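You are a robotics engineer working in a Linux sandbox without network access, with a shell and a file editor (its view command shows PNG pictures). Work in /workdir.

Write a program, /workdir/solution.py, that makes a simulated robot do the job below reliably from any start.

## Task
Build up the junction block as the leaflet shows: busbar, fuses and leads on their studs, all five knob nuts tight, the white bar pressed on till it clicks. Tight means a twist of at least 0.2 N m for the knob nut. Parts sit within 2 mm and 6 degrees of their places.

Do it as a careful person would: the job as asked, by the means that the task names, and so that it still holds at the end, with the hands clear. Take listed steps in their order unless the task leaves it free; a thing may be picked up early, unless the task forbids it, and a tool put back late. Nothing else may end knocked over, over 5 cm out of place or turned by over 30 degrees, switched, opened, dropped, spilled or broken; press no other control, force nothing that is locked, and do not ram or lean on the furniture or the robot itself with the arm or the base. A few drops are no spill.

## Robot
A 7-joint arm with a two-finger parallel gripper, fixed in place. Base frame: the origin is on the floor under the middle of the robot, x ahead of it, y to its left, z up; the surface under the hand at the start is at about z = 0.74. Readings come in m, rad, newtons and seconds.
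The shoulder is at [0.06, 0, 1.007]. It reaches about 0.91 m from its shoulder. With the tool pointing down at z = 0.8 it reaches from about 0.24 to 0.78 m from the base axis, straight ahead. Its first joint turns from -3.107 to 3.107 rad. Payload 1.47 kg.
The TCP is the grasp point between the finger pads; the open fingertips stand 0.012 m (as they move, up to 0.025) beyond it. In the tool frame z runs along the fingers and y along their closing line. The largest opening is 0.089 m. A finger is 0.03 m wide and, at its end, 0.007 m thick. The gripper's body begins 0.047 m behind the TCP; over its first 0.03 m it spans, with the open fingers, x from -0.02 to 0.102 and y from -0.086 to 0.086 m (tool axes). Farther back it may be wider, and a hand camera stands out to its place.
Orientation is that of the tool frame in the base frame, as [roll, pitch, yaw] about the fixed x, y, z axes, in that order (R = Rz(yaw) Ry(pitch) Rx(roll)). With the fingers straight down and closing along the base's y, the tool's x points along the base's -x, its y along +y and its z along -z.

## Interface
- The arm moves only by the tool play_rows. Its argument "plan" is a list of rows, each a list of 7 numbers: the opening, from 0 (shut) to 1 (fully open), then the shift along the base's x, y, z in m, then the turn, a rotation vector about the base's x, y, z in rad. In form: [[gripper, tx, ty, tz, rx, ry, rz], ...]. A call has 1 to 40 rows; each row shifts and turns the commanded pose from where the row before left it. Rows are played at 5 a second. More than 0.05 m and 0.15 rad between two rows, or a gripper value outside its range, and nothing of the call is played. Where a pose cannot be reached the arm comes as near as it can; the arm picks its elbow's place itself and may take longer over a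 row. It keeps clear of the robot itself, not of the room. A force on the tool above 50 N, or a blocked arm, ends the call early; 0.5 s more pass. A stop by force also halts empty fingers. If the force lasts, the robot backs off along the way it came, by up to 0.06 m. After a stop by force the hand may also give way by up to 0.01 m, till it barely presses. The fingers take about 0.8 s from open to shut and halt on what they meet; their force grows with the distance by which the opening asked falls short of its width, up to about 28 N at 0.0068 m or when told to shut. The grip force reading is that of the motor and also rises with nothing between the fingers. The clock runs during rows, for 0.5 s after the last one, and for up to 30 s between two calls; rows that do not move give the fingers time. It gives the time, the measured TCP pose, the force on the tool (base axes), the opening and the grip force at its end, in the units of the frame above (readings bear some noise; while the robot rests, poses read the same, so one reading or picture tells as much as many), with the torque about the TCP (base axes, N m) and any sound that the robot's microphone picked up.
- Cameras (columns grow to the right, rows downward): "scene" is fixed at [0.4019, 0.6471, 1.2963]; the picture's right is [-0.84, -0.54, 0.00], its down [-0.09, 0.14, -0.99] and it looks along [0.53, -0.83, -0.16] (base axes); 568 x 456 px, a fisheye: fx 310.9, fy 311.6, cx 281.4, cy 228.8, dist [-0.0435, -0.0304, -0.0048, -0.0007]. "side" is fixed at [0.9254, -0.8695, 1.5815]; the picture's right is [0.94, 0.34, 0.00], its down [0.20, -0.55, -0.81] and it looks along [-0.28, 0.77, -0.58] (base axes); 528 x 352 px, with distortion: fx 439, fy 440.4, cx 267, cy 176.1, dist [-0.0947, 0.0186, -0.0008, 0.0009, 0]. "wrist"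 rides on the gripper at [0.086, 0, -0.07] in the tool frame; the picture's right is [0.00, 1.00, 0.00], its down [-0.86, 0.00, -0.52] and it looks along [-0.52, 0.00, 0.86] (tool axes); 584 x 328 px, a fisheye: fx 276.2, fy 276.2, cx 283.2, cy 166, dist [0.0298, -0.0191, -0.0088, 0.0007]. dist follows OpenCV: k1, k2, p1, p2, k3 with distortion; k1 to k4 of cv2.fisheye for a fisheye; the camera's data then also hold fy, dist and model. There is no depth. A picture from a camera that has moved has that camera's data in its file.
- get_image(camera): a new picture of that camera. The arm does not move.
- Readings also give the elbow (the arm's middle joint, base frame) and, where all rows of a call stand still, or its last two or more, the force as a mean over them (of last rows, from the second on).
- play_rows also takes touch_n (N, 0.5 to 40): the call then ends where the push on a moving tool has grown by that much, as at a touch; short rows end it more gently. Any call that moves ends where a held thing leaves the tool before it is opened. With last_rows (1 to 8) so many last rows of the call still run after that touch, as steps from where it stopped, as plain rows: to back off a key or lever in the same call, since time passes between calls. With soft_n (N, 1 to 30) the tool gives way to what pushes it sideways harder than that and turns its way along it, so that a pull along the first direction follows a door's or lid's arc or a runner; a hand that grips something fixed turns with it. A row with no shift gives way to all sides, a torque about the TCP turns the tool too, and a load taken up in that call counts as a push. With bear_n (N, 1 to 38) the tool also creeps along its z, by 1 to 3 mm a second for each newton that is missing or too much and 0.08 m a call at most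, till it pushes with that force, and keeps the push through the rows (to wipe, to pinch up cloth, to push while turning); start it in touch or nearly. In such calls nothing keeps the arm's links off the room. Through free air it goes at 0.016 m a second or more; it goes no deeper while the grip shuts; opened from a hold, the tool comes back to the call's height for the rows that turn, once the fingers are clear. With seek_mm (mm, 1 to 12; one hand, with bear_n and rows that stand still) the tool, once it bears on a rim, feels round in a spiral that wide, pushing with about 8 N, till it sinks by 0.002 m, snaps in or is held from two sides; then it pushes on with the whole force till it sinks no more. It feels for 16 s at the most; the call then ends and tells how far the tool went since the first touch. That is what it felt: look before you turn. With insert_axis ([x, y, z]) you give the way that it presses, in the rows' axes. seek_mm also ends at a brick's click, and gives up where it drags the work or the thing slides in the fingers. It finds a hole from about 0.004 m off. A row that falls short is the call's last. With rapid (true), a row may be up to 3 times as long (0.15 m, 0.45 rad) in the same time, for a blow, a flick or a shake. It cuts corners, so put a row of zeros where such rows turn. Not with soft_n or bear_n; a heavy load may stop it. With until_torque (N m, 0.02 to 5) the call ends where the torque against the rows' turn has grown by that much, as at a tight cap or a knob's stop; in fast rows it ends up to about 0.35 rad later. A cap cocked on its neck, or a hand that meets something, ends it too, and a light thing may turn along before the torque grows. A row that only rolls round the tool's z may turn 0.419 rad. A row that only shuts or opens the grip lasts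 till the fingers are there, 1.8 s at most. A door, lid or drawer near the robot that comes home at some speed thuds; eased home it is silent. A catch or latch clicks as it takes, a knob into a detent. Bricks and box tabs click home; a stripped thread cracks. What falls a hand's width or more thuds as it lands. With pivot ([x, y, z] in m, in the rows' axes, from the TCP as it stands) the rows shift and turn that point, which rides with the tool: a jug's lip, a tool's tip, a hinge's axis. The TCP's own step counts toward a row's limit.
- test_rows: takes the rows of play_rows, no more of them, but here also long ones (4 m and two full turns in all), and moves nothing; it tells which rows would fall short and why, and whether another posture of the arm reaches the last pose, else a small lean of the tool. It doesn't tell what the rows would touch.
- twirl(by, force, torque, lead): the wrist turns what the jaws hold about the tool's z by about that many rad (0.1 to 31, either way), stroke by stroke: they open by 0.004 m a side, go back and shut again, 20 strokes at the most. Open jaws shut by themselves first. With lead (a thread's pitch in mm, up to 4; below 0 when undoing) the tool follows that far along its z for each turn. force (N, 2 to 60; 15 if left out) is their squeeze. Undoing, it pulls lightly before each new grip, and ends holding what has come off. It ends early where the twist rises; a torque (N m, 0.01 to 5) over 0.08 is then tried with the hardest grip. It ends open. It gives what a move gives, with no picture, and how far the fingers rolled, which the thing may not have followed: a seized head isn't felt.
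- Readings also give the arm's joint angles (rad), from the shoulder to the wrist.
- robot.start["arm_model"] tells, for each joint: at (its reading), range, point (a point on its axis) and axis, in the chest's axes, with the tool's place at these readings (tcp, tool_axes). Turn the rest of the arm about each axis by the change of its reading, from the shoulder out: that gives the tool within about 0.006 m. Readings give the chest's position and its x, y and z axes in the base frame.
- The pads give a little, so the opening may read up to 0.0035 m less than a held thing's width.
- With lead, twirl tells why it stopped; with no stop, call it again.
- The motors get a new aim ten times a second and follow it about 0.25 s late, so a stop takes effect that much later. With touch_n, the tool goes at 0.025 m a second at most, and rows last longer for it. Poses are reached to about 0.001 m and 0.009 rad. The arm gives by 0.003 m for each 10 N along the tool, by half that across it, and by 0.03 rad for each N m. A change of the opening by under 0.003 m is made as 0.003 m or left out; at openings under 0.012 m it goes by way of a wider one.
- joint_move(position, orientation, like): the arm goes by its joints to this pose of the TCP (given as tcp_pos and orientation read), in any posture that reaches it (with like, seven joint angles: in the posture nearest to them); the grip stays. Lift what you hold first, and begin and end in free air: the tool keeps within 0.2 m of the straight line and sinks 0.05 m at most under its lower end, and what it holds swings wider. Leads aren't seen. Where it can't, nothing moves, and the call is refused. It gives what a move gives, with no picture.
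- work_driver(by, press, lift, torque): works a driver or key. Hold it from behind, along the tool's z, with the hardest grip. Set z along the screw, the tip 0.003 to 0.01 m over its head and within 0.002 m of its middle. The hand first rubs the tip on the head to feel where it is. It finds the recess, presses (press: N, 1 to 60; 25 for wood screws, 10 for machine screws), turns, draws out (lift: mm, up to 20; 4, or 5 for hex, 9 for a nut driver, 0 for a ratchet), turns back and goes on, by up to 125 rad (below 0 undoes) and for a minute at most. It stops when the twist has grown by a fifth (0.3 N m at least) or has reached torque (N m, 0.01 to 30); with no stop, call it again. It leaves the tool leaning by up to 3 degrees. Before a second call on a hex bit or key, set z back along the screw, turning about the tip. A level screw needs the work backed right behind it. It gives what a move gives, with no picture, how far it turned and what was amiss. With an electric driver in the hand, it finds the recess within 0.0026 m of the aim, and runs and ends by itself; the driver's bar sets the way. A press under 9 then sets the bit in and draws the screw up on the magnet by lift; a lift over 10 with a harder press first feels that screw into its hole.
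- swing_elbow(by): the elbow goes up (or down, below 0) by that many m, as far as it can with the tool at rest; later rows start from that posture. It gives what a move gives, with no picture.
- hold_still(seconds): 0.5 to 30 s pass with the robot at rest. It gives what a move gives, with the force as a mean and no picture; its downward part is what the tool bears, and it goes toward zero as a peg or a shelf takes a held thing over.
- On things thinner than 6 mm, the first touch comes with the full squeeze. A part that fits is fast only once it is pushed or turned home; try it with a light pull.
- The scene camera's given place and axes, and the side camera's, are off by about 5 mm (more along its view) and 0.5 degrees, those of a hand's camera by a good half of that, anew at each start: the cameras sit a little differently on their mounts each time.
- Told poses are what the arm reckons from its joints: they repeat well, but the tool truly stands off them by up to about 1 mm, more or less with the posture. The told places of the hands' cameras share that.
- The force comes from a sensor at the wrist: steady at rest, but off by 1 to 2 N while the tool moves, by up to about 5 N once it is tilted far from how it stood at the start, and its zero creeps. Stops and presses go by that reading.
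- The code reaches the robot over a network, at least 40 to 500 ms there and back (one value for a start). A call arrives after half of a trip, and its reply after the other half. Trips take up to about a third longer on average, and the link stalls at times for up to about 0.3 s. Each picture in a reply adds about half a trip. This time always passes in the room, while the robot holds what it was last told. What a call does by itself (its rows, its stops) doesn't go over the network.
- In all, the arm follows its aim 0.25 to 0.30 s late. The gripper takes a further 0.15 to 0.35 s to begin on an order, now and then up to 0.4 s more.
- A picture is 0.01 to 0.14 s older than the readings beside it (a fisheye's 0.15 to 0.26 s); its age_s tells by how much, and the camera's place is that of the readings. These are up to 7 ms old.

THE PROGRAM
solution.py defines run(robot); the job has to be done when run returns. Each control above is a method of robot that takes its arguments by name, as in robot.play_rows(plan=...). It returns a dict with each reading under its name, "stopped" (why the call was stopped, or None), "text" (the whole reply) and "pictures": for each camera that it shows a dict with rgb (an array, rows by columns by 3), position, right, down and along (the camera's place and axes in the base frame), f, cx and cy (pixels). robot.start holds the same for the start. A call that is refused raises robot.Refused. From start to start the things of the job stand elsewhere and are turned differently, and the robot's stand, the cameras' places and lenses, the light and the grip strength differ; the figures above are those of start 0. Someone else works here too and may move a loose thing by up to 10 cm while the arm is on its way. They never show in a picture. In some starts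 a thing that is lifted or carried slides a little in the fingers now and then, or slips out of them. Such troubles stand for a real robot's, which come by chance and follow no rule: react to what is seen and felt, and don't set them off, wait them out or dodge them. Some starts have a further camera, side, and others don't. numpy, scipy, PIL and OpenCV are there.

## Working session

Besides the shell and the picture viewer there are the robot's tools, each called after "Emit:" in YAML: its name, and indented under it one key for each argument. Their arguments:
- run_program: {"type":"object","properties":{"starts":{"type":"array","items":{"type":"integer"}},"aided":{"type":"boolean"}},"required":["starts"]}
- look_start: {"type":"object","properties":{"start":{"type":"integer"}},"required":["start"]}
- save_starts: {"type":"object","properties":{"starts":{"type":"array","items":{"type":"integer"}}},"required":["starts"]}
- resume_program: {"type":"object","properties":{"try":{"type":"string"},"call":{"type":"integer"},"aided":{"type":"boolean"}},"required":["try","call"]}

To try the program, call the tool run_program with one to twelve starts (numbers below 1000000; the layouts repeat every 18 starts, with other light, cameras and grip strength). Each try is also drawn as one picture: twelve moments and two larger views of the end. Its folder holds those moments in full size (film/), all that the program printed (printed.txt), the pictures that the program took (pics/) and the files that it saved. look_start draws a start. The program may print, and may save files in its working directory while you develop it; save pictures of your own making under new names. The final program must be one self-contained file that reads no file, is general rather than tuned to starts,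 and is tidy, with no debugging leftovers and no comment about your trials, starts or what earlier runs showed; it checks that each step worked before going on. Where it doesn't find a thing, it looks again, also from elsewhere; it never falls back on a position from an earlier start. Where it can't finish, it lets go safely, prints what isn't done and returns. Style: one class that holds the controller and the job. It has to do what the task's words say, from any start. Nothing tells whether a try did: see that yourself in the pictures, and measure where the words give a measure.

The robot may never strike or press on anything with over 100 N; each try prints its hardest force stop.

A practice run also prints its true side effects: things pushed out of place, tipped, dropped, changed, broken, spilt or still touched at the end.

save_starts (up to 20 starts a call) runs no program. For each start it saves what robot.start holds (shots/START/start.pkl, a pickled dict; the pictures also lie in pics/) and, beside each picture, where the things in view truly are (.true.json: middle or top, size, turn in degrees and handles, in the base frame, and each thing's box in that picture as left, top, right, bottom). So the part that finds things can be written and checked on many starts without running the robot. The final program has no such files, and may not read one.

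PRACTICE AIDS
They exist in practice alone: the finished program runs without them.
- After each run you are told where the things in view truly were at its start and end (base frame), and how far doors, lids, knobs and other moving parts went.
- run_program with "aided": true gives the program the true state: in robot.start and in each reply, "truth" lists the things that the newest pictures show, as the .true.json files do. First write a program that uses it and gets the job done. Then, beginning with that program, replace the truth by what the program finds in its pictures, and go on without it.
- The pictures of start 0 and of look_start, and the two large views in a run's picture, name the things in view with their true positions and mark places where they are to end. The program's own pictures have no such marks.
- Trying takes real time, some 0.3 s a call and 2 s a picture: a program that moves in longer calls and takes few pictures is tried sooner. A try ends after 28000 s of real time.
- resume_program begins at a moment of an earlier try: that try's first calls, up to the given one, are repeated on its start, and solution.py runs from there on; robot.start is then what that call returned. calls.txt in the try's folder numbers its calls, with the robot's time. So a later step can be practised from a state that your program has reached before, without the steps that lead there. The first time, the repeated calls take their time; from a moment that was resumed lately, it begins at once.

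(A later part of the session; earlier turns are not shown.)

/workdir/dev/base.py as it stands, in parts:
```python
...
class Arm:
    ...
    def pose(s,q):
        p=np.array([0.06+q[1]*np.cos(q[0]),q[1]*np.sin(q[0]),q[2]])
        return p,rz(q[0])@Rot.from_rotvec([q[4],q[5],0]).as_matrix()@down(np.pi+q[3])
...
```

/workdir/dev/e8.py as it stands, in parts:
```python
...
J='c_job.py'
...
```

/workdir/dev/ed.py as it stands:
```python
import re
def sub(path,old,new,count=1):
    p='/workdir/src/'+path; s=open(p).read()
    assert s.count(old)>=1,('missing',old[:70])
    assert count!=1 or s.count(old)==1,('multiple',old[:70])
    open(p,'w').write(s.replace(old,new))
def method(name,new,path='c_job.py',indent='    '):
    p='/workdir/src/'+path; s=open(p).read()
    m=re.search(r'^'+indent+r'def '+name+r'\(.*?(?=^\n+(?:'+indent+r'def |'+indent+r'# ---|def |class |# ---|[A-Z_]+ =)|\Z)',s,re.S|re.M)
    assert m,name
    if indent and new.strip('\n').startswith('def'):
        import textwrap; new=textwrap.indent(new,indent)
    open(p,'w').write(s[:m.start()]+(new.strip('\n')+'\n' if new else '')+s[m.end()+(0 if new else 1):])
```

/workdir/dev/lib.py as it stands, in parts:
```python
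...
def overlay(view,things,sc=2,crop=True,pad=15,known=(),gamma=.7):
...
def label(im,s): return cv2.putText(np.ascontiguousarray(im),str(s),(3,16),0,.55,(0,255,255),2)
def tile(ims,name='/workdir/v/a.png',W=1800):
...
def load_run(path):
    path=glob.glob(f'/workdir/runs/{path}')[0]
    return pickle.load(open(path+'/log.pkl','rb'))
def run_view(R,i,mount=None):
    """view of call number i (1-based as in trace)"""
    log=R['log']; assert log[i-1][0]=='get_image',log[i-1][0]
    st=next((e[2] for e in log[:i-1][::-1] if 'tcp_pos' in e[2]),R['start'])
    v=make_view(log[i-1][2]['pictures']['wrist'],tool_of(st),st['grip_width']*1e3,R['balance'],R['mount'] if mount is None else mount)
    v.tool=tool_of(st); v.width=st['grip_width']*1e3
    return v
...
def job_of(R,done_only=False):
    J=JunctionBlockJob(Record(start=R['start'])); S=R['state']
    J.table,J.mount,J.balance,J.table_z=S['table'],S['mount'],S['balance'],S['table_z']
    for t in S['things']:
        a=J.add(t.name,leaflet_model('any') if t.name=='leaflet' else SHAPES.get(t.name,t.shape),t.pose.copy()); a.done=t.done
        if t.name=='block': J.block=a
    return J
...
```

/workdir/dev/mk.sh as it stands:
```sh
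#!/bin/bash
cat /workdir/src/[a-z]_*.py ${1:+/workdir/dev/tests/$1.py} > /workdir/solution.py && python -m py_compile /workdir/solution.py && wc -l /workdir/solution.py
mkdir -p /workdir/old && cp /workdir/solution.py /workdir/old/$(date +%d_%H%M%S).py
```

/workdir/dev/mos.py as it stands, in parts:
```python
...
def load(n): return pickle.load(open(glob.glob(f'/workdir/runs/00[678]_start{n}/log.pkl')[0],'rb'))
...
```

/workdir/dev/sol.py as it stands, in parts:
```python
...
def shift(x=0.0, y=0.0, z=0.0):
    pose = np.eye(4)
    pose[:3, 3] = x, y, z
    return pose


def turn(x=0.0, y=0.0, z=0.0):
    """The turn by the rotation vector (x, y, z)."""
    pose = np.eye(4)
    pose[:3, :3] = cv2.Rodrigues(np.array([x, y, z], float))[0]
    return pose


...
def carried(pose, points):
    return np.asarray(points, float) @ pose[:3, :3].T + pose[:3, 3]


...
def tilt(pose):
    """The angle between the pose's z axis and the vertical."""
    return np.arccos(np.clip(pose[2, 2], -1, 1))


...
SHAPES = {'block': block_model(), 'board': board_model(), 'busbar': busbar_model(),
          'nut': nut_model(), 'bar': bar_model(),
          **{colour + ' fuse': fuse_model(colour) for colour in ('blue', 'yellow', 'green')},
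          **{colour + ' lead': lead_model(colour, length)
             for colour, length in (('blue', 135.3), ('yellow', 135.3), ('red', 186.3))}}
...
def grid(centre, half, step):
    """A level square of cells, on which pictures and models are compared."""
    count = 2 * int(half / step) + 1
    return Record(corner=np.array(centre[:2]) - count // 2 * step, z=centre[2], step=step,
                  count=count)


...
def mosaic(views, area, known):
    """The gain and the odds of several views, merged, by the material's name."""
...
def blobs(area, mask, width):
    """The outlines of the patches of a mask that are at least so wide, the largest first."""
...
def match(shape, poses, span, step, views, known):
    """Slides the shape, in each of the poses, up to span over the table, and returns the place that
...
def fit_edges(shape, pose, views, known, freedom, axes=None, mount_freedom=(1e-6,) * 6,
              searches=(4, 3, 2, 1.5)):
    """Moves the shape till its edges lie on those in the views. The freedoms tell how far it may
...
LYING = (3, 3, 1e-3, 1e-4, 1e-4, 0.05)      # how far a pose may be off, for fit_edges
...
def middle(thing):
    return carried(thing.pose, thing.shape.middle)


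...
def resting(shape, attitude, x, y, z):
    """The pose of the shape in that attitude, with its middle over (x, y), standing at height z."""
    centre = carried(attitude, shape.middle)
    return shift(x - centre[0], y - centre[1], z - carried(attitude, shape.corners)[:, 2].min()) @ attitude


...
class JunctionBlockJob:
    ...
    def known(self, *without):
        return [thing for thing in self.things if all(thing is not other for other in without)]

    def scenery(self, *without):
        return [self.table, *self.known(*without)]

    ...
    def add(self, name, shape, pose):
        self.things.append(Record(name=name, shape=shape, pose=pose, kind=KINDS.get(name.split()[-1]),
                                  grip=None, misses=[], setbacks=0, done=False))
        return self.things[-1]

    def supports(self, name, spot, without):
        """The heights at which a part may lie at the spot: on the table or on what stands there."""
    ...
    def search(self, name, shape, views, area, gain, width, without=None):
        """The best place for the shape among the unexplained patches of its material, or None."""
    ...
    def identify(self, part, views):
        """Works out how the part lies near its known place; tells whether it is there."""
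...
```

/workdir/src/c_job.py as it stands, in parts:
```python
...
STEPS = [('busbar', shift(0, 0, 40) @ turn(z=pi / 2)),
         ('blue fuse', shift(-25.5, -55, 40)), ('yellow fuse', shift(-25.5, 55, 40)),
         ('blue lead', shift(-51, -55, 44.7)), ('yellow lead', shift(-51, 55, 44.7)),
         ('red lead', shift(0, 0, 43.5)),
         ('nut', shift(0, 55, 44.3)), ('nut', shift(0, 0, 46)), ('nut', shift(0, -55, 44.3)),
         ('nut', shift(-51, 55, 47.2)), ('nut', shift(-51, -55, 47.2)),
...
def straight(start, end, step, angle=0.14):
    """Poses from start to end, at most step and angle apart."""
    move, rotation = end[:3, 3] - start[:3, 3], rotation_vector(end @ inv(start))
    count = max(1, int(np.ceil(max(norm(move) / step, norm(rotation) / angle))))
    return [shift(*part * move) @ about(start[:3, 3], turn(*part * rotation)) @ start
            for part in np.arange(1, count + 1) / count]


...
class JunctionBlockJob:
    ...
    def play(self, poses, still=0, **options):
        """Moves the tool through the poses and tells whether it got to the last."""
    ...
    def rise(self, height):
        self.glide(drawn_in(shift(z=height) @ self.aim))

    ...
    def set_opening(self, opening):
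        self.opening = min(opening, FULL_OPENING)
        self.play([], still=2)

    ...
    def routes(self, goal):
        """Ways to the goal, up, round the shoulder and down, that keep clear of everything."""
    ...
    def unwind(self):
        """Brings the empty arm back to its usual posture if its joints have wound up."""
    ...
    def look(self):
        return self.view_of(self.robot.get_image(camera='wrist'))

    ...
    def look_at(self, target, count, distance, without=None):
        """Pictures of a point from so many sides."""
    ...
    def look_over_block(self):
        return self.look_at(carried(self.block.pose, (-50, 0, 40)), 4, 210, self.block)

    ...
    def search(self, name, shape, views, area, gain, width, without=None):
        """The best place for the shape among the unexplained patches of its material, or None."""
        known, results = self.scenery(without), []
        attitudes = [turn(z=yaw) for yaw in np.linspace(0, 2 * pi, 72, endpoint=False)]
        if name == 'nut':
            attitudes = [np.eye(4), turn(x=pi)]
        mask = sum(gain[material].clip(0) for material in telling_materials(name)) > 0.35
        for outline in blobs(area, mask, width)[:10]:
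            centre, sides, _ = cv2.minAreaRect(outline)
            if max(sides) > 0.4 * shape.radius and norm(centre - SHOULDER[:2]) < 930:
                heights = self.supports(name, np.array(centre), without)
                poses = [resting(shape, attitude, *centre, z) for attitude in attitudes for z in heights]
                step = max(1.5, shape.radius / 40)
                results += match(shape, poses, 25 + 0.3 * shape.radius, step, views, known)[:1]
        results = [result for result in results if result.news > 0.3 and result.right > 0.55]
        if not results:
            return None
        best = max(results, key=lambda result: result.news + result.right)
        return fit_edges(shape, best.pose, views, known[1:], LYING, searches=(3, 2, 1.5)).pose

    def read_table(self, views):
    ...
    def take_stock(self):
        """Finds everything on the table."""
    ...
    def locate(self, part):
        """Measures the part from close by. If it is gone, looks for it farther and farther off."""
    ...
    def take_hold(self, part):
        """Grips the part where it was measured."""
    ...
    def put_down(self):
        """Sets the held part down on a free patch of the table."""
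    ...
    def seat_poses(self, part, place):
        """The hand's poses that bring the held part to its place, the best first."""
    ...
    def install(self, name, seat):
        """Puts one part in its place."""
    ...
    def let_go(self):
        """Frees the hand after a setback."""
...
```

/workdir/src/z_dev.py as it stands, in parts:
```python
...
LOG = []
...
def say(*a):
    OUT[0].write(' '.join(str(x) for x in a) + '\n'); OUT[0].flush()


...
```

View /workdir/v/a.png

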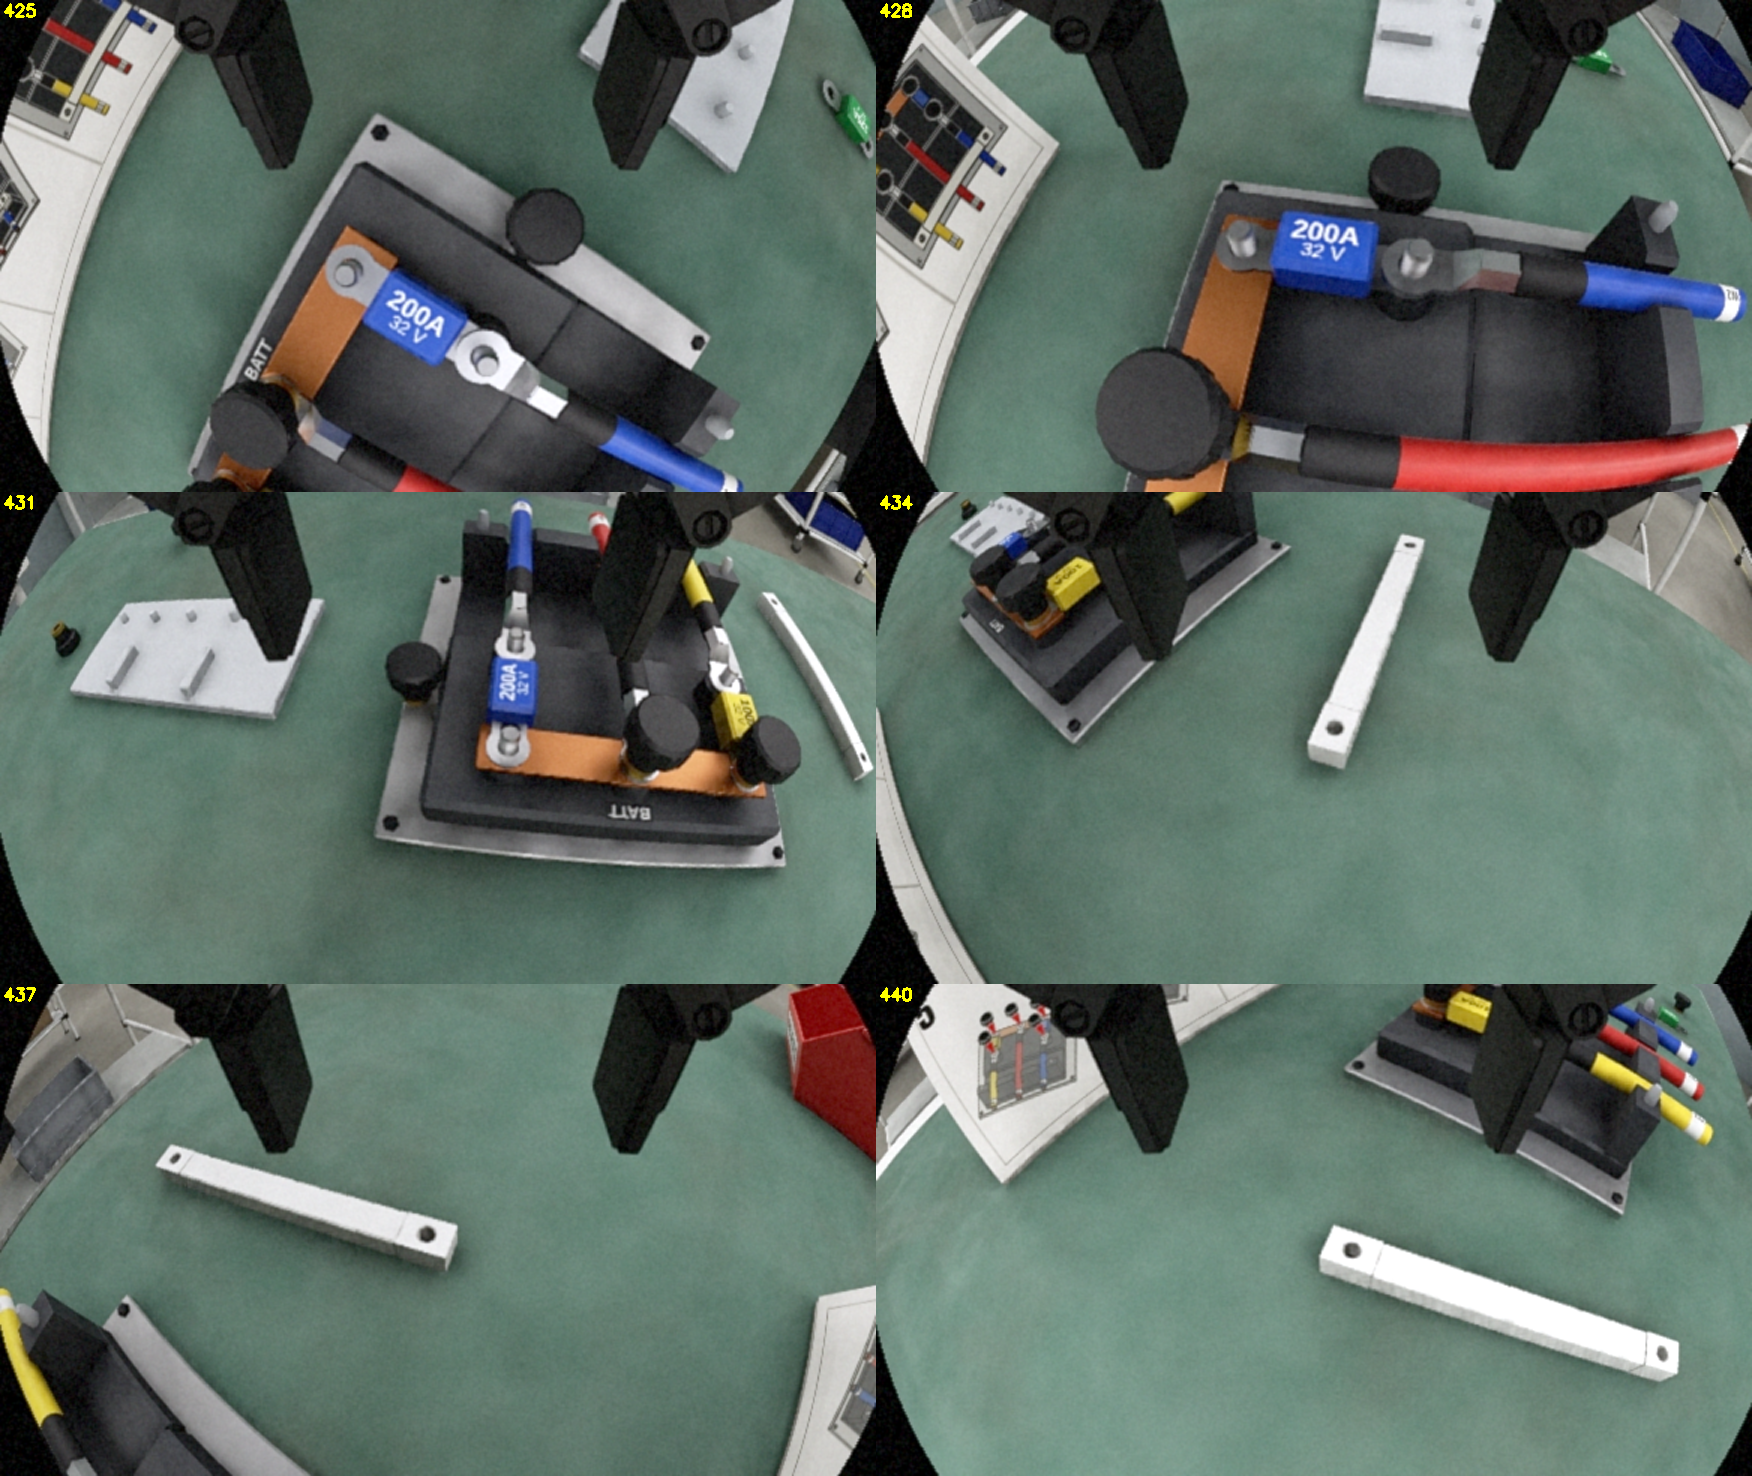

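```bash
cd /workdir; cat > dev/t55.py <<'E'
import sys; sys.path.insert(0,'/workdir/dev')
from lib import *
R=load_run('041_start115'); J=job_of(R)
nuts=[t for t in J.things if t.name=='nut']
loc=lambda t:carried(inv(J.block.pose),middle(t)).round()
print([loc(t) for t in nuts])
J.things=[t for t in J.things if not(t.name=='nut' and (loc(t)[0]<-20 or loc(t)[1]<-20)) and t.name!='bar']
bar=J.add('bar',SHAPES['bar'],resting(SHAPES['bar'],turn(z=np.radians(148+90)),654,-94,740))
V=[run_view(R,i) for i in (425,428,431)]
area=grid((520,-356,750),220,2); known=J.scenery(); gain=mosaic(V,area,known)[0]
mask=sum(gain[m].clip(0) for m in ('black','brass'))>.35
shape=SHAPES['nut']
for o in blobs(area,mask,7)[:10]:
    c,s,_=cv2.minAreaRect(o); H=J.supports('nut',np.array(c),None)
    r=match(shape,[resting(shape,a,*c,z) for a in (np.eye(4),turn(x=pi)) for z in H],25+.3*shape.radius,1.5,V,known)[0]
    f=fit_edges(shape,r.pose,V,known[1:],LYING,searches=(3,2,1.5))
    print(np.round(c),np.round(s),carried(r.pose,shape.middle).round(),'score %.3f news %.2f right %.2f sup %.2f'%(r.score,r.news,r.right,f.support))
print('--- on block')
R=load_run('033_start55'); J=job_of(R); J.things=[t for t in J.things if t.name!='nut']
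V=[run_view(R,i) for i in (79,82,85,88)]; known=J.scenery()
T=[x for x in R['log'][78][2]['truth'] if 'knob' in x['name']]
for x in T:
    c=np.array(x['centre'])*1e3; l=carried(inv(J.block.pose),c)
    if abs(l[1])>100 or l[0]>30: continue
    z=J.table_z+(30 if l[0]>-73 else 20.6)
    P=[resting(shape,turn(z=y)@turn(y=np.radians(x['tilt'])),*c[:2],z) for y in (np.arange(32)*pi/16 if 10<x['tilt']<170 else [0])]
    fs=[fit_edges(shape,p,V,known[1:],LYING) for p in P]; f=max(fs,key=lambda f:f.support); r=match(shape,[f.pose],1,1,V,known)[0]
    print(l.round(),x['tilt'],'sup %.2f score %.3f news %.2f right %.2f'%(f.support,r.score,r.news,r.right))
t=time.time(); out=[]
for x,y in product(np.arange(-115,20,6),np.arange(-84,85,6)):
    p=J.block.pose@shift(x,y,30 if x>-73 else 20.6)
    f=fit_edges(shape,p,V,known[1:],LYING); out.append((round(float(f.support),2),carried(inv(J.block.pose),f.pose[:3,3]).round().tolist()))
print(time.time()-t,len(out)); print(sorted(out)[::-1][:25])
E
OMP_NUM_THREADS=1 timeout 550 python dev/t55.py
```

```text
[array([-51.,  55.,  61.]), array([  0., -55.,  58.]), array([ 0., 55., 58.]), array([ 0.,  0., 60.]), array([-51., -55.,  61.])]
[ 488. -354.] [31. 30.] [ 494. -354.  762.] score 0.106 news 0.81 right 0.93 sup 0.32
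[ 630. -236.] [20. 61.] [ 620. -240.  754.] score 0.002 news 0.12 right 0.72 sup 0.00
[ 702. -142.] [17. 46.] [ 717. -133.  754.] score 0.002 news 0.23 right 0.32 sup 0.26
[ 544. -144.] [6. 6.] [ 537. -130.  775.] score 0.000 news 0.16 right 0.33 sup 0.00
[ 629. -202.] [4. 4.] [ 641. -231.  754.] score 0.001 news 0.05 right 0.91 sup 0.00
[ 597. -208.] [4. 4.] [ 611. -235.  754.] score 0.001 news 0.10 right 0.74 sup 0.00
[ 520. -332.] [3. 3.] [ 498. -350.  762.] score 0.104 news 0.81 right 0.93 sup 0.19
--- on block
[-34. -27.  46.] 0 sup 0.27 score 0.004 news 0.05 right 0.96
[-89. -33.  38.] 180 sup 0.18 score 0.013 news 0.19 right 0.85
[-99.  25.  37.] 90 sup 0.15 score -0.010 news -0.13 right 0.76
35.301414489746094 667
[(0.3, [-11.0, -54.0, 30.0]), (0.3, [-18.0, -55.0, 30.0]), (0.3, [-35.0, -28.0, 30.0]), (0.28, [-8.0, 54.0, 30.0]), (0.28, [-12.0, 54.0, 30.0]), (0.28, [-14.0, -60.0, 30.0]), (0.28, [-18.0, -60.0, 30.0]), (0.28, [-19.0, 60.0, 30.0]), (0.28, [-36.0, 60.0, 30.0]), (0.28, [-37.0, -60.0, 30.0]), (0.27, [-7.0, -62.0, 30.0]), (0.27, [-18.0, 55.0, 30.0]), (0.27, [-35.0, -27.0, 30.0]), (0.26, [-12.0, -49.0, 30.0]), (0.26, [-13.0, 61.0, 30.0]), (0.26, [-18.0, -47.0, 30.0]), (0.26, [-26.0, -60.0, 30.0]), (0.26, [-31.0, 60.0, 30.0]), (0.25, [-13.0, -41.0, 30.0]), (0.25, [-25.0, -48.0, 30.0]), (0.25, [-25.0, -55.0, 30.0]), (0.25, [-26.0, 49.0, 30.0]), (0.25, [-42.0, 60.0, 30.0]), (0.25, [-43.0, 53.0, 30.0]), (0.24, [-13.0, 48.0, 30.0])]
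```

```bash
cd /workdir; cat > /tmp/e15.py <<'E'
import sys; sys.path.insert(0,'/workdir/dev')
from ed import *
sub('c_job.py','''        results = [result for result in results if result.news > 0.3 and result.right > 0.55]
        if not results:
            return None
        best = max(results, key=lambda result: result.news + result.right)
        return fit_edges(shape, best.pose, views, known[1:], LYING, searches=(3, 2, 1.5)).pose
''','''        best, best_merit = None, 0
        for result in results:
            if result.news > 0.3 and result.right > 0.55:
                fit = fit_edges(shape, result.pose, views, known[1:], LYING, searches=(3, 2, 1.5))
                if result.news + result.right + fit.support > best_merit:
                    best, best_merit = fit.pose, result.news + result.right + fit.support
        return best
''')
E
python /tmp/e15.py
cat > dev/tests/rain.py <<'E'


def script(J):
    rng = np.random.default_rng(zlib.crc32(J.robot.start['pictures']['wrist']['rgb'].tobytes()))
    J.take_stock()
    while J.to_do[0][0] != 'nut':
        J.install(*J.to_do[0]); J.to_do.pop(0)
    nuts = [t for t in J.things if t.name == 'nut']
    globals()['SAMPLES_'] = out = []
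    for k in rng.permutation(5):
        if not nuts: break
        part = nuts.pop(0); place = J.block.pose @ STEPS[6 + k][1]
        try:
            J.unwind(); J.locate(part)
            if tilt(part.pose) > 0.2: continue
            J.take_hold(part); J.rise(35)
            tools = J.seat_poses(part, place)
            way = tools and next(J.routes(shift(z=16) @ tools[0]), None)
            if not way: J.put_down(); continue
            fine = [p for a, b in zip([J.aim] + way, way) for p in straight(a, b, 8, 0.14)]
            over = [i for i, p in enumerate(fine) if (lambda q: -145 < q[0] < 25 and abs(q[1]) < 88 and q[2] > 100)(carried(inv(J.block.pose), p[:3, 3]))]
            n = int(rng.choice(over))
            J.play(fine[:n + 1], still=1)
            before = [(t.name, t.pose.copy(), t.done) for t in J.things if t is not part]
            J.set_opening(J.width + 14); J.width = 0
            J.let_go(); guess = part.pose.copy(); J.rise(30)
            a = len(LOG)
            J.look_at(middle(part), 3, 158, part); b = len(LOG)
            J.look_over_block(); c = len(LOG)
            T = {tuple(x['centre']): x for e in LOG[a:] if e[0] == 'get_image' for x in e[2]['truth'] or [] if 'knob' in x['name']}
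            T = [x for x in T.values() if all(norm(1000 * np.array(x['centre']) - middle(t)) > 8 for t in J.things if t.name == 'nut' and t is not part)]
            x = min(T, key=lambda x: norm(1000 * np.array(x['centre']) - middle(part)), default=None)
            say('SAMPLE', carried(inv(J.block.pose), fine[n][:3, 3]).round(), x and (carried(inv(J.block.pose), 1000 * np.array(x['centre'])).round(), x['tilt']))
            out.append(dict(things=before, guess=guess, calls=(a, b, c), truth=x))
            if x:
                att = turn(y=np.radians(x['tilt'])); part.pose = shift(*1000 * np.array(x['centre']) - carried(att, part.shape.middle)) @ att
        except RuntimeError as e:
            say('ERR', e); J.let_go()
    pickle.dump(out, open('samples.pkl', 'wb'))
E
dev/mk.sh rain
```

```text
1704 /workdir/solution.py
```

Emit:
run_program:
  starts: [114,117,119,120,121,122,123,124]
  aided: true

```text
start 114: the program ran to its end; ended at 934 s after 425 calls; force stops 0; side effects: none; picture: runs/047_start114/film.png
truly, at the start (base frame, m): copper busbar middle [0.546, -0.252, 0.759], turned -96.0 degrees; yellow strip fuse middle [0.354, -0.177, 0.747], turned 79.0 degrees; blue strip fuse middle [0.461, -0.51, 0.747], turned 42.0 degrees; red battery lead middle [0.498, 0.44, 0.746], turned 98.0 degrees; yellow battery lead middle [0.406, 0.155, 0.746], turned 154.0 degrees; blue battery lead middle [0.463, 0.335, 0.746], turned 84.0 degrees; knob nut middle [0.629, -0.16, 0.754], turned -132.0 degrees; knob nut middle [0.653, -0.064, 0.754], turned 130.0 degrees; knob nut middle [0.306, -0.362, 0.754], turned -172.0 degrees; knob nut middle [0.653, -0.26, 0.754], turned 81.0 degrees; knob nut middle [0.368, -0.088, 0.754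], turned -73.0 degrees; white clamp bar middle [0.654, 0.169, 0.747], turned 85.0 degrees
truly, at the end (base frame, m): copper busbar middle [0.596, -0.001, 0.781], turned -90.0 degrees; yellow strip fuse middle [0.57, 0.055, 0.787], turned 90.0 degrees; blue strip fuse middle [0.571, -0.055, 0.787], turned 90.0 degrees; red battery lead middle [0.507, -0.001, 0.789], turned -90.0 degrees; yellow battery lead middle [0.481, 0.055, 0.791], turned -90.0 degrees; blue battery lead middle [0.482, -0.055, 0.791], turned -90.0 degrees; knob nut middle [0.571, -0.082, 0.784], turned -69.0 degrees; knob nut middle [0.536, 0.028, 0.782], turned 46.0 degrees; knob nut middle [0.595, 0.0, 0.807], turned -39.0 degrees; knob nut middle [0.595, 0.055, 0.806], turned 166.0 degrees; knob nut middle [0.537, -0.137, 0.754], turned -44.0 degrees; white clamp bar middle [0.654, 0.169, 0.747], turned 85.0 degrees; leaflet middle [0.804, -0.018, 0.873], turned -85.0 degrees; nut board middle [0.52, -0.249, 0.749], turned -96.0 degrees; green strip fuse middle [0.4, -0.28, 0.747], turned -90.0 degrees
red lead: it is no longer where it was

start 117: the program ran to its end; ended at 793 s after 494 calls; force stops 0; side effects: none; picture: runs/047_start117/film.png
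truly, at the start (base frame, m): copper busbar middle [0.359, -0.475, 0.759], turned -125.0 degrees; yellow strip fuse middle [0.42, -0.126, 0.747], turned -32.0 degrees; blue strip fuse middle [0.451, -0.532, 0.747], turned 92.0 degrees; red battery lead middle [0.675, -0.058, 0.746], turned -166.0 degrees; yellow battery lead middle [0.485, -0.139, 0.746], turned -52.0 degrees; blue battery lead middle [0.771, 0.076, 0.746], turned 14.0 degrees; knob nut middle [0.23, -0.416, 0.754], turned 98.0 degrees; knob nut middle [0.511, -0.442, 0.754], turned 136.0 degrees; knob nut middle [0.149, -0.376, 0.754], turned -86.0 degrees; knob nut middle [0.386, -0.27, 0.754], turned 94.0 degrees; knob nut middle [0.562, -0.422, 0.754], turned 150.0 degrees; white clamp bar middle [0.754, -0.153, 0.747], turned -140.0 degrees
truly, at the end (base frame, m): copper busbar middle [0.598, -0.314, 0.781], turned -135.0 degrees; yellow strip fuse middle [0.618, -0.258, 0.787], turned 45.0 degrees; blue strip fuse middle [0.541, -0.336, 0.787], turned -135.0 degrees; red battery lead middle [0.535, -0.252, 0.789], turned -134.0 degrees; yellow battery lead middle [0.555, -0.196, 0.791], turned -135.0 degrees; blue battery lead middle [0.478, -0.274, 0.791], turned -135.0 degrees; knob nut middle [0.467, -0.426, 0.752], turned 142.0 degrees; knob nut middle [0.618, -0.354, 0.758], turned 169.0 degrees; knob nut middle [0.508, -0.592, 0.753], turned 162.0 degrees; knob nut middle [0.732, -0.099, 0.754], turned -126.0 degrees; knob nut middle [0.611, -0.444, 0.752], turned -29.0 degrees; white clamp bar middle [0.754, -0.153, 0.747], turned -140.0 degrees; leaflet middle [0.745, -0.476, 0.873], turned -128.0 degrees; nut board middle [0.338, -0.46, 0.749], turned -125.0 degrees; green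 strip fuse middle [0.262, -0.375, 0.747], turned -135.0 degrees

start 119: the program ran to its end; ended at 823 s after 440 calls; force stops 0; side effects: none; picture: runs/047_start119/film.png
truly, at the start (base frame, m): copper busbar middle [0.384, -0.44, 0.759], turned -133.0 degrees; yellow strip fuse middle [0.208, -0.398, 0.747], turned 26.0 degrees; blue strip fuse middle [0.364, -0.189, 0.747], turned -16.0 degrees; red battery lead middle [0.608, -0.013, 0.746], turned -135.0 degrees; yellow battery lead middle [0.739, 0.022, 0.746], turned 46.0 degrees; blue battery lead middle [0.903, -0.113, 0.746], turned -87.0 degrees; knob nut middle [0.64, -0.373, 0.754], turned 160.0 degrees; knob nut middle [0.501, -0.411, 0.754], turned -108.0 degrees; knob nut middle [0.395, -0.521, 0.754], turned -84.0 degrees; knob nut middle [0.217, -0.527, 0.754], turned -6.0 degrees; knob nut middle [0.444, -0.136, 0.754], turned -57.0 degrees; white clamp bar middle [0.91, 0.083, 0.747], turned 126.0 degrees; green strip fuse middle [0.297, -0.339, 0.747], turned -135.0 degrees
truly, at the end (base frame, m): copper busbar middle [0.633, -0.279, 0.781], turned 45.0 degrees; yellow strip fuse middle [0.654, -0.222, 0.787], turned 46.0 degrees; blue strip fuse middle [0.576, -0.3, 0.787], turned 45.0 degrees; red battery lead middle [0.57, -0.217, 0.789], turned -135.0 degrees; yellow battery lead middle [0.591, -0.16, 0.791], turned -135.0 degrees; blue battery lead middle [0.514, -0.237, 0.791], turned -135.0 degrees; knob nut middle [0.648, -0.346, 0.754], turned -152.0 degrees; knob nut middle [0.43, -0.486, 0.752], turned 87.0 degrees; knob nut middle [0.458, -0.486, 0.753], turned -157.0 degrees; knob nut middle [0.594, -0.403, 0.752], turned -60.0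 degrees; knob nut middle [0.576, -0.198, 0.774], turned -18.0 degrees; white clamp bar middle [0.91, 0.083, 0.747], turned 126.0 degrees; leaflet middle [0.72, -0.501, 0.873], turned -133.0 degrees; nut board middle [0.365, -0.422, 0.749], turned -133.0 degrees; green strip fuse middle [0.297, -0.339, 0.747], turned -135.0 degrees

start 120: the program ran to its end; ended at 847 s after 400 calls; force stops 0; side effects: none; picture: runs/047_start120/film.png
truly, at the start (base frame, m): copper busbar middle [0.294, -0.52, 0.759], turned -134.0 degrees; yellow strip fuse middle [0.08, -0.636, 0.747], turned -96.0 degrees; blue strip fuse middle [0.265, -0.262, 0.747], turned -149.0 degrees; red battery lead middle [0.718, -0.102, 0.746], turned -103.0 degrees; yellow battery lead middle [0.402, -0.185, 0.746], turned -91.0 degrees; blue battery lead middle [0.632, -0.368, 0.746], turned -22.0 degrees; knob nut middle [0.262, -0.363, 0.754], turned -163.0 degrees; knob nut middle [0.471, -0.538, 0.754], turned -144.0 degrees; knob nut middle [0.325, -0.618, 0.754], turned -48.0 degrees; knob nut middle [0.429, -0.508, 0.754], turned 97.0 degrees; knob nut middle [0.211, -0.674, 0.754], turned -14.0 degrees; white clamp bar middle [0.698, -0.227, 0.747], turned -38.0 degrees; nut board middle [0.275, -0.502, 0.749], turned -134.0 degrees; green strip fuse middle [0.191, -0.445, 0.747], turned -135.0 degrees
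truly, at the end (base frame, m): copper busbar middle [0.527, -0.386, 0.781], turned -135.0 degrees; yellow strip fuse middle [0.548, -0.329, 0.787], turned 45.0 degrees; blue strip fuse middle [0.47, -0.406, 0.787], turned -135.0 degrees; red battery lead middle [0.465, -0.323, 0.789], turned -135.0 degrees; yellow battery lead middle [0.485, -0.266, 0.791], turned -135.0 degrees; blue battery lead middle [0.408, -0.343, 0.791], turned -135.0 degrees; knob nut middle [0.48, -0.37, 0.784], turned -79.0 degrees; knob nut middle [0.518, -0.403, 0.797], turned -84.0 degrees; knob nut middle [0.117, -0.618, 0.754], turned -51.0 degrees; knob nut middle [0.341, -0.594, 0.752], turned -85.0 degrees; knob nut middle [0.388, -0.414, 0.755], turned 163.0 degrees; white clamp bar middle [0.698, -0.227, 0.747], turned -38.0 degrees; nut board middle [0.275, -0.502, 0.749], turned -134.0 degrees; leaflet middle [0.737, -0.521, 0.873], turned -143.0 degrees; green strip fuse middle [0.191, -0.445, 0.747], turned -135.0 degrees

start 121: the program ran to its end; ended at 749 s after 419 calls; force stops 0; side effects: none; picture: runs/047_start121/film.png
truly, at the start (base frame, m): copper busbar middle [0.438, -0.409, 0.759], turned -135.0 degrees; yellow strip fuse middle [0.561, -0.329, 0.747], turned 48.0 degrees; blue strip fuse middle [0.374, -0.26, 0.747], turned -69.0 degrees; red battery lead middle [0.888, -0.032, 0.746], turned -117.0 degrees; yellow battery lead middle [0.721, -0.044, 0.746], turned 153.0 degrees; blue battery lead middle [0.692, 0.106, 0.746], turned 68.0 degrees; knob nut middle [0.645, -0.373, 0.754], turned 53.0 degrees; knob nut middle [0.336, -0.543, 0.754], turned 125.0 degrees; knob nut middle [0.498, -0.469, 0.754], turned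 104.0 degrees; knob nut middle [0.364, -0.313, 0.756], turned -83.0 degrees; knob nut middle [0.423, -0.17, 0.754], turned 70.0 degrees; white clamp bar middle [0.56, -0.001, 0.747], turned 86.0 degrees
truly, at the end (base frame, m): copper busbar middle [0.668, -0.244, 0.781], turned 45.0 degrees; yellow strip fuse middle [0.69, -0.187, 0.787], turned 45.0 degrees; blue strip fuse middle [0.611, -0.265, 0.787], turned 45.0 degrees; red battery lead middle [0.605, -0.182, 0.789], turned -135.0 degrees; yellow battery lead middle [0.627, -0.125, 0.791], turned -135.0 degrees; blue battery lead middle [0.549, -0.202, 0.791], turned -135.0 degrees; knob nut middle [0.661, -0.204, 0.784], turned -17.0 degrees; knob nut middle [0.581, -0.181, 0.775], turned 81.0 degrees; knob nut middle [0.634, -0.308, 0.784], turned -95.0 degrees; knob nut middle [0.364, -0.313, 0.756], turned -83.0 degrees; knob nut middle [0.539, -0.231, 0.776], turned -178.0 degrees; white clamp bar middle [0.56, -0.001, 0.747], turned 86.0 degrees; green strip fuse middle [0.332, -0.304, 0.747], turned -136.0 degrees; nut board middle [0.419, -0.391, 0.749], turned -135.0 degrees

start 122: the program ran to its end; ended at 997 s after 508 calls; force stops 0; side effects: none; picture: runs/047_start122/film.png
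truly, at the start (base frame, m): copper busbar middle [0.511, -0.028, 0.759], turned -95.0 degrees; yellow strip fuse middle [0.601, 0.08, 0.747], turned -151.0 degrees; blue strip fuse middle [0.411, -0.201, 0.747], turned -149.0 degrees; red battery lead middle [0.456, 0.48, 0.746], turned -89.0 degrees; yellow battery lead middle [0.393, 0.391, 0.746], turned -93.0 degrees; blue battery lead middle [0.601, 0.546, 0.746], turned -73.0 degrees; knob nut middle [0.703, 0.006, 0.754], turned 44.0 degrees; knob nut middle [0.643, 0.312, 0.754], turned 70.0 degrees; knob nut middle [0.626, 0.188, 0.754], turned 62.0 degrees; knob nut middle [0.361, -0.116, 0.754], turned -154.0 degrees; knob nut middle [0.497, 0.072, 0.762], turned 151.0 degrees; white clamp bar middle [0.369, 0.653, 0.747], turned 10.0 degrees; nut board middle [0.485, -0.025, 0.749], turned -95.0 degrees; green strip fuse middle [0.35, -0.03, 0.747], turned -90.0 degrees
truly, at the end (base frame, m): copper busbar middle [0.546, 0.249, 0.781], turned 90.0 degrees; yellow strip fuse middle [0.521, 0.305, 0.787], turned 90.0 degrees; blue strip fuse middle [0.52, 0.195, 0.787], turned -90.0 degrees; red battery lead middle [0.458, 0.25, 0.789], turned -90.0 degrees; yellow battery lead middle [0.432, 0.304, 0.791], turned -90.0 degrees; blue battery lead middle [0.432, 0.195, 0.791], turned -90.0 degrees; knob nut middle [0.495, 0.305, 0.809], turned -28.0 degrees; knob nut middle [0.694, 0.315, 0.758], turned 102.0 degrees; knob nut middle [0.615, 0.381, 0.754], turned 102.0 degrees; knob nut middle [0.581, 0.1, 0.752], turned 104.0 degrees; knob nut middle [0.673, -0.066, 0.753], turned -63.0 degrees; white clamp bar middle [0.369, 0.653, 0.747], turned 10.0 degrees; leaflet middle [0.802, 0.263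, 0.873], turned -90.0 degrees; nut board middle [0.485, -0.025, 0.749], turned -95.0 degrees

start 123: the program ran to its end; ended at 778 s after 390 calls; force stops 0; side effects: none; picture: runs/047_start123/film.png
truly, at the start (base frame, m): copper busbar middle [0.385, -0.523, 0.759], turned -137.0 degrees; yellow strip fuse middle [0.188, -0.543, 0.747], turned -93.0 degrees; blue strip fuse middle [0.325, -0.385, 0.747], turned 75.0 degrees; red battery lead middle [0.441, -0.158, 0.746], turned -57.0 degrees; yellow battery lead middle [0.693, -0.21, 0.746], turned 152.0 degrees; blue battery lead middle [0.719, 0.037, 0.746], turned -74.0 degrees; knob nut middle [0.623, -0.506, 0.754], turned 24.0 degrees; knob nut middle [0.298, -0.514, 0.762], turned 22.0 degrees; knob nut middle [0.505, -0.54, 0.754], turned -93.0 degrees; knob nut middle [0.53, -0.463, 0.762], turned 116.0 degrees; knob nut middle [0.385, -0.333, 0.754], turned -92.0 degrees; white clamp bar middle [0.806, -0.274, 0.747], turned -9.0 degrees
truly, at the end (base frame, m): copper busbar middle [0.598, -0.385, 0.781], turned 46.0 degrees; yellow strip fuse middle [0.619, -0.329, 0.787], turned 45.0 degrees; blue strip fuse middle [0.541, -0.407, 0.787], turned -135.0 degrees; red battery lead middle [0.535, -0.323, 0.789], turned -135.0 degrees; yellow battery lead middle [0.556, -0.267, 0.791], turned -135.0 degrees; blue battery lead middle [0.478, -0.345, 0.791], turned -135.0 degrees; knob nut middle [0.663, -0.149, 0.754], turned 60.0 degrees; knob nut middle [0.479, -0.44, 0.754], turned -55.0 degrees; knob nut middle [0.559, -0.424, 0.806], turned 82.0 degrees; knob nut middle [0.548, -0.445, 0.784], turned -177.0 degrees; knob nut middle [0.513, -0.323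, 0.774], turned 65.0 degrees; white clamp bar middle [0.806, -0.274, 0.747], turned -9.0 degrees; nut board middle [0.367, -0.504, 0.749], turned -137.0 degrees; leaflet middle [0.71, -0.619, 0.873], turned -133.0 degrees; green strip fuse middle [0.262, -0.445, 0.747], turned -135.0 degrees

start 124: the program ran to its end; ended at 828 s after 481 calls; force stops 0; side effects: none; picture: runs/047_start124/film.png
truly, at the start (base frame, m): copper busbar middle [0.655, 0.175, 0.759], turned -52.0 degrees; yellow strip fuse middle [0.393, 0.176, 0.747], turned 128.0 degrees; blue strip fuse middle [0.333, 0.261, 0.747], turned -179.0 degrees; red battery lead middle [0.19, 0.509, 0.746], turned 141.0 degrees; yellow battery lead middle [0.31, 0.662, 0.746], turned 5.0 degrees; blue battery lead middle [0.152, 0.68, 0.746], turned 150.0 degrees; knob nut middle [0.685, 0.261, 0.754], turned 91.0 degrees; knob nut middle [0.574, 0.027, 0.754], turned 155.0 degrees; knob nut middle [0.578, 0.361, 0.762], turned 121.0 degrees; knob nut middle [0.554, 0.475, 0.754], turned 163.0 degrees; knob nut middle [0.633, 0.404, 0.754], turned 129.0 degrees; white clamp bar middle [0.229, 0.405, 0.747], turned -105.0 degrees
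truly, at the end (base frame, m): copper busbar middle [0.492, 0.421, 0.781], turned -45.0 degrees; yellow strip fuse middle [0.435, 0.442, 0.787], turned 135.0 degrees; blue strip fuse middle [0.513, 0.364, 0.787], turned 135.0 degrees; red battery lead middle [0.429, 0.358, 0.789], turned -45.0 degrees; yellow battery lead middle [0.373, 0.38, 0.791], turned -45.0 degrees; blue battery lead middle [0.45, 0.302, 0.791], turned -45.0 degrees; knob nut middle [0.325, 0.589, 0.753], turned 2.0 degrees; knob nut middle [0.505, 0.222, 0.752], turned -153.0 degrees; knob nut middle [0.512, 0.41, 0.797], turned -83.0 degrees; knob nut middle [0.451, 0.42, 0.783], turned 50.0 degrees; knob nut middle [0.581, 0.423, 0.754], turned 117.0 degrees; white clamp bar middle [0.229, 0.405, 0.747], turned -105.0 degrees; leaflet middle [0.674, 0.58, 0.873], turned -51.0 degrees; nut board middle [0.634, 0.159, 0.749], turned -52.0 degrees; green strip fuse middle [0.552, 0.085, 0.747], turned -45.0 degrees
```

```bash
cd /workdir; grep -E "SAMPLE|ERR|Traceback|PRINT" runs/047*/trace.txt | cut -c6-200
```

```text
047_start114/trace.txt:#180 PRINT red lead: it is no longer where it was
047_start114/trace.txt:SAMPLE [-18.  26. 106.] (array([-60.,  28.,  42.]), 72)
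047_start114/trace.txt:SAMPLE [-25. -82. 105.] (array([-25., -82.,  44.]), 0)
047_start114/trace.txt:SAMPLE [-91. -78. 126.] (array([ -59., -137.,   14.]), 180)
047_start114/trace.txt:SAMPLE [  0.  55. 105.] (array([-1., 55., 66.]), 0)
047_start114/trace.txt:SAMPLE [ -0.   0. 105.] (array([-1.,  0., 67.]), 0)
047_start117/trace.txt:SAMPLE [  1. -55. 100.] (array([100., -80.,  12.]), 71)
047_start117/trace.txt:SAMPLE [-57. -86. 105.] (array([ -15., -170.,   12.]), 71)
047_start117/trace.txt:SAMPLE [ 16.  -8. 106.] (array([ 41., -12.,  18.]), 146)
047_start117/trace.txt:SAMPLE [-14. -61. 105.] (array([ 132., -258.,   13.]), 90)
047_start117/trace.txt:SAMPLE [-51.  55. 104.] (array([-58., 249.,  14.]), 177)
047_start119/trace.txt:SAMPLE [-40. -77. 106.] (array([   2., -290.,   12.]), 71)
047_start119/trace.txt:SAMPLE [  7.  45. 106.] (array([ 57., -39.,  14.]), 0)
047_start119/trace.txt:SAMPLE [-78.  42. 126.] (array([-98.,  15.,  34.]), 71)
047_start119/trace.txt:SAMPLE [  7. -61. 101.] (array([  59., -117.,   12.]), 72)
047_start119/trace.txt:SAMPLE [  2. -65. 106.] (array([  21., -272.,   13.]), 90)
047_start120/trace.txt:SAMPLE [  3. -67. 106.] (array([  16., -278.,   12.]), 71)
047_start120/trace.txt:SAMPLE [  7. -20. 106.] (array([  7., -18.,  57.]), 0)
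047_start120/trace.txt:SAMPLE [-44. -23. 106.] (array([-43., -22.,  44.]), 0)
047_start120/trace.txt:SAMPLE [-42. -76. 105.] (array([ -77., -118.,   15.]), 97)
047_start121/trace.txt:SAMPLE [-46.  51. 105.] (array([-33.,  24.,  45.]), 180)
047_start121/trace.txt:SAMPLE [ 22. -71. 106.] (array([ 22., -69.,  44.]), 0)
047_start121/trace.txt:SAMPLE [-51. -55. 106.] (array([-105.,  -17.,   36.]), 90)
047_start121/trace.txt:SAMPLE [-99. -83. 125.] (array([-100.,  -82.,   37.]), 0)
047_start122/trace.txt:SAMPLE [ -9. -64. 113.] (array([ 127., -314.,   13.]), 90)
047_start122/trace.txt:SAMPLE [-51. -70. 105.] (array([  35., -149.,   12.]), 71)
047_start122/trace.txt:SAMPLE [ 21.  30. 106.] (array([ 69., 133.,  14.]), 180)
047_start122/trace.txt:SAMPLE [-51.  55. 130.] (array([-51.,  56.,  69.]), 0)
047_start122/trace.txt:ERR it was not found
047_start123/trace.txt:SAMPLE [-52. -69. 114.] (array([ -47., -124.,   15.]), 180)
047_start123/trace.txt:SAMPLE [  6. -77. 113.] (array([  6., -79.,  45.]), 0)
047_start123/trace.txt:SAMPLE [ -0. -55. 113.] (array([ -1., -56.,  67.]), 0)
047_start123/trace.txt:SAMPLE [-71. -26. 126.] (array([-105.,  -17.,   35.]), 71)
047_start124/trace.txt:SAMPLE [ 15. -64. 105.] (array([ 64., -61.,  14.]), 180)
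047_start124/trace.txt:SAMPLE [  4.  41. 106.] (array([  0., 237.,  13.]), 90)
047_start124/trace.txt:SAMPLE [-53. -60. 106.] (array([-132., -150.,   12.]), 71)
047_start124/trace.txt:SAMPLE [-26.  46. 106.] (array([-30.,  28.,  43.]), 90)
047_start124/trace.txt:SAMPLE [  6. -22. 114.] (array([  6., -22.,  57.]), 0)
```

```bash
cd /workdir; cat > dev/rain.py <<'E'
import sys; sys.path.insert(0,'/workdir/dev')
from lib import *
sol.trace=lambda *a:None
def samples(on_block=True):
    for d in sorted(glob.glob('/workdir/runs/047*')):
        R=load_run(os.path.basename(d))
        for k,S in enumerate(pickle.load(open(d+'/samples.pkl','rb'))):
            J=job_of(R); shapes={t.name:t.shape for t in J.things}; clut=[t for t in J.things if t.name=='clutter']
            J.things=[J.block]+clut
            for n,p,done in S['things']:
                if n not in('block','clutter'): J.add(n,shapes[n],p).done=done
            part=J.add('nut',SHAPES['nut'],S['guess'].copy()); part.setbacks=1
            a,b,c=S['calls']; im=lambda a,b:[run_view(R,i+1) for i in range(a,b) if R['log'][i][0]=='get_image']
            true=np.array(S['truth']['centre'])*1e3; l=carried(inv(J.block.pose),true)
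            if on_block is None or (l[2]>25)==on_block:
                yield Record(name=f'{d[-3:]}.{k}',J=J,part=part,near=im(a,b),over=im(b,c),true=true,local=l.round(),tilt=S['truth']['tilt'])
E
cat > dev/t56.py <<'E'
from rain import *
ims=[]
for s in samples():
    J,part=s.J,s.part; shape=part.shape; known=J.scenery(part)
    ok=J.identify(part,s.near); e1=(middle(part)-s.true).round(1) if ok else None; t1=np.degrees(tilt(part.pose))
    area=grid((*s.true[:2],J.table_z+10),220,2); p=J.search('nut',shape,s.near,area,mosaic(s.near,area,known)[0],7,part)
    e2=None if p is None else (carried(p,shape.middle)-s.true).round()
    P=[shift(*s.true-carried(a,shape.middle))@a for a in [turn(z=y)@turn(y=np.radians(s.tilt)) for y in (np.arange(32)*pi/16 if 10<s.tilt<170 else [0])]]
    fs=[fit_edges(shape,p,s.near,known[1:],(1,1,1,.02,.02,.1)) for p in P]; ms=[match(shape,[f.pose],1,1,s.near,known)[0] for f in fs]
    f,r=max(zip(fs,ms),key=lambda x:x[0].support+x[1].news)
    print(s.name,s.local,s.tilt,'| id',e1,'%.0f'%t1,'| search',e2,'| true sup %.2f news %.2f right %.2f'%(f.support,r.news,r.right),flush=True)
    ims.append(label(np.hstack([cv2.resize(overlay(v,[Record(shape=shape,pose=f.pose)],sc=3,pad=12,known=known[1:]),(195,195)) for v in s.near]),s.name))
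tile(ims)
E
OMP_NUM_THREADS=1 timeout 550 python dev/t56.py
```

```text
114.0 [-60.  28.  42.] 72 | id None 0 | search None | true sup 0.31 news 0.02 right 0.92
114.1 [-25. -82.  44.] 0 | id [ 1.  -0.9 -0.4] 0 | search None | true sup 0.40 news 0.18 right 0.97
114.3 [-1. 55. 66.] 0 | id [ 0.5 -0.6 -0.4] 0 | search [-3.  2. -9.] | true sup 0.40 news 0.58 right 0.91
114.4 [-1.  0. 67.] 0 | id [ 0.5 -0.7 -0.4] 0 | search None | true sup 0.36 news 0.44 right 0.94
119.2 [-98.  15.  34.] 71 | id None 0 | search None | true sup 0.32 news -0.06 right 0.91
120.1 [  7. -18.  57.] 0 | id [-1.3  0.2 -0.1] 0 | search None | true sup 0.32 news 0.57 right 0.94
120.2 [-43. -22.  44.] 0 | id None 0 | search [199. 132. -30.] | true sup 0.33 news -0.01 right 0.96
121.0 [-33.  24.  45.] 180 | id None 0 | search None | true sup 0.38 news 0.13 right 0.80
121.1 [ 22. -69.  44.] 0 | id [-1.2  0.2 -0.7] 0 | search None | true sup 0.45 news 0.25 right 0.89
121.2 [-105.  -17.   36.] 90 | id None 0 | search None | true sup 0.32 news -0.05 right 0.83
121.3 [-100.  -82.   37.] 0 | id [-1.6  1.  -0.3] 11 | search None | true sup 0.39 news 0.17 right 0.98
122.3 [-51.  56.  69.] 0 | id [ 0.2 -0.8  0.9] 0 | search None | true sup 0.37 news 0.27 right 0.92
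123.1 [  6. -79.  45.] 0 | id [ 2.2  1.  -1. ] 0 | search [ 2.  1. -1.] | true sup 0.28 news 0.36 right 0.92
123.2 [ -1. -56.  67.] 0 | id [ 1.6  0.1 -1. ] 0 | search [-0.  2. -1.] | true sup 0.25 news 0.47 right 0.93
123.3 [-105.  -17.   35.] 71 | id None 0 | search None | true sup 0.21 news -0.17 right 0.78
124.3 [-30.  28.  43.] 90 | id None 0 | search None | true sup 0.30 news 0.04 right 0.92
124.4 [  6. -22.  57.] 0 | id [ 1.1 -1.  -0.2] 0 | search None | true sup 0.37 news 0.51 right 0.94
```

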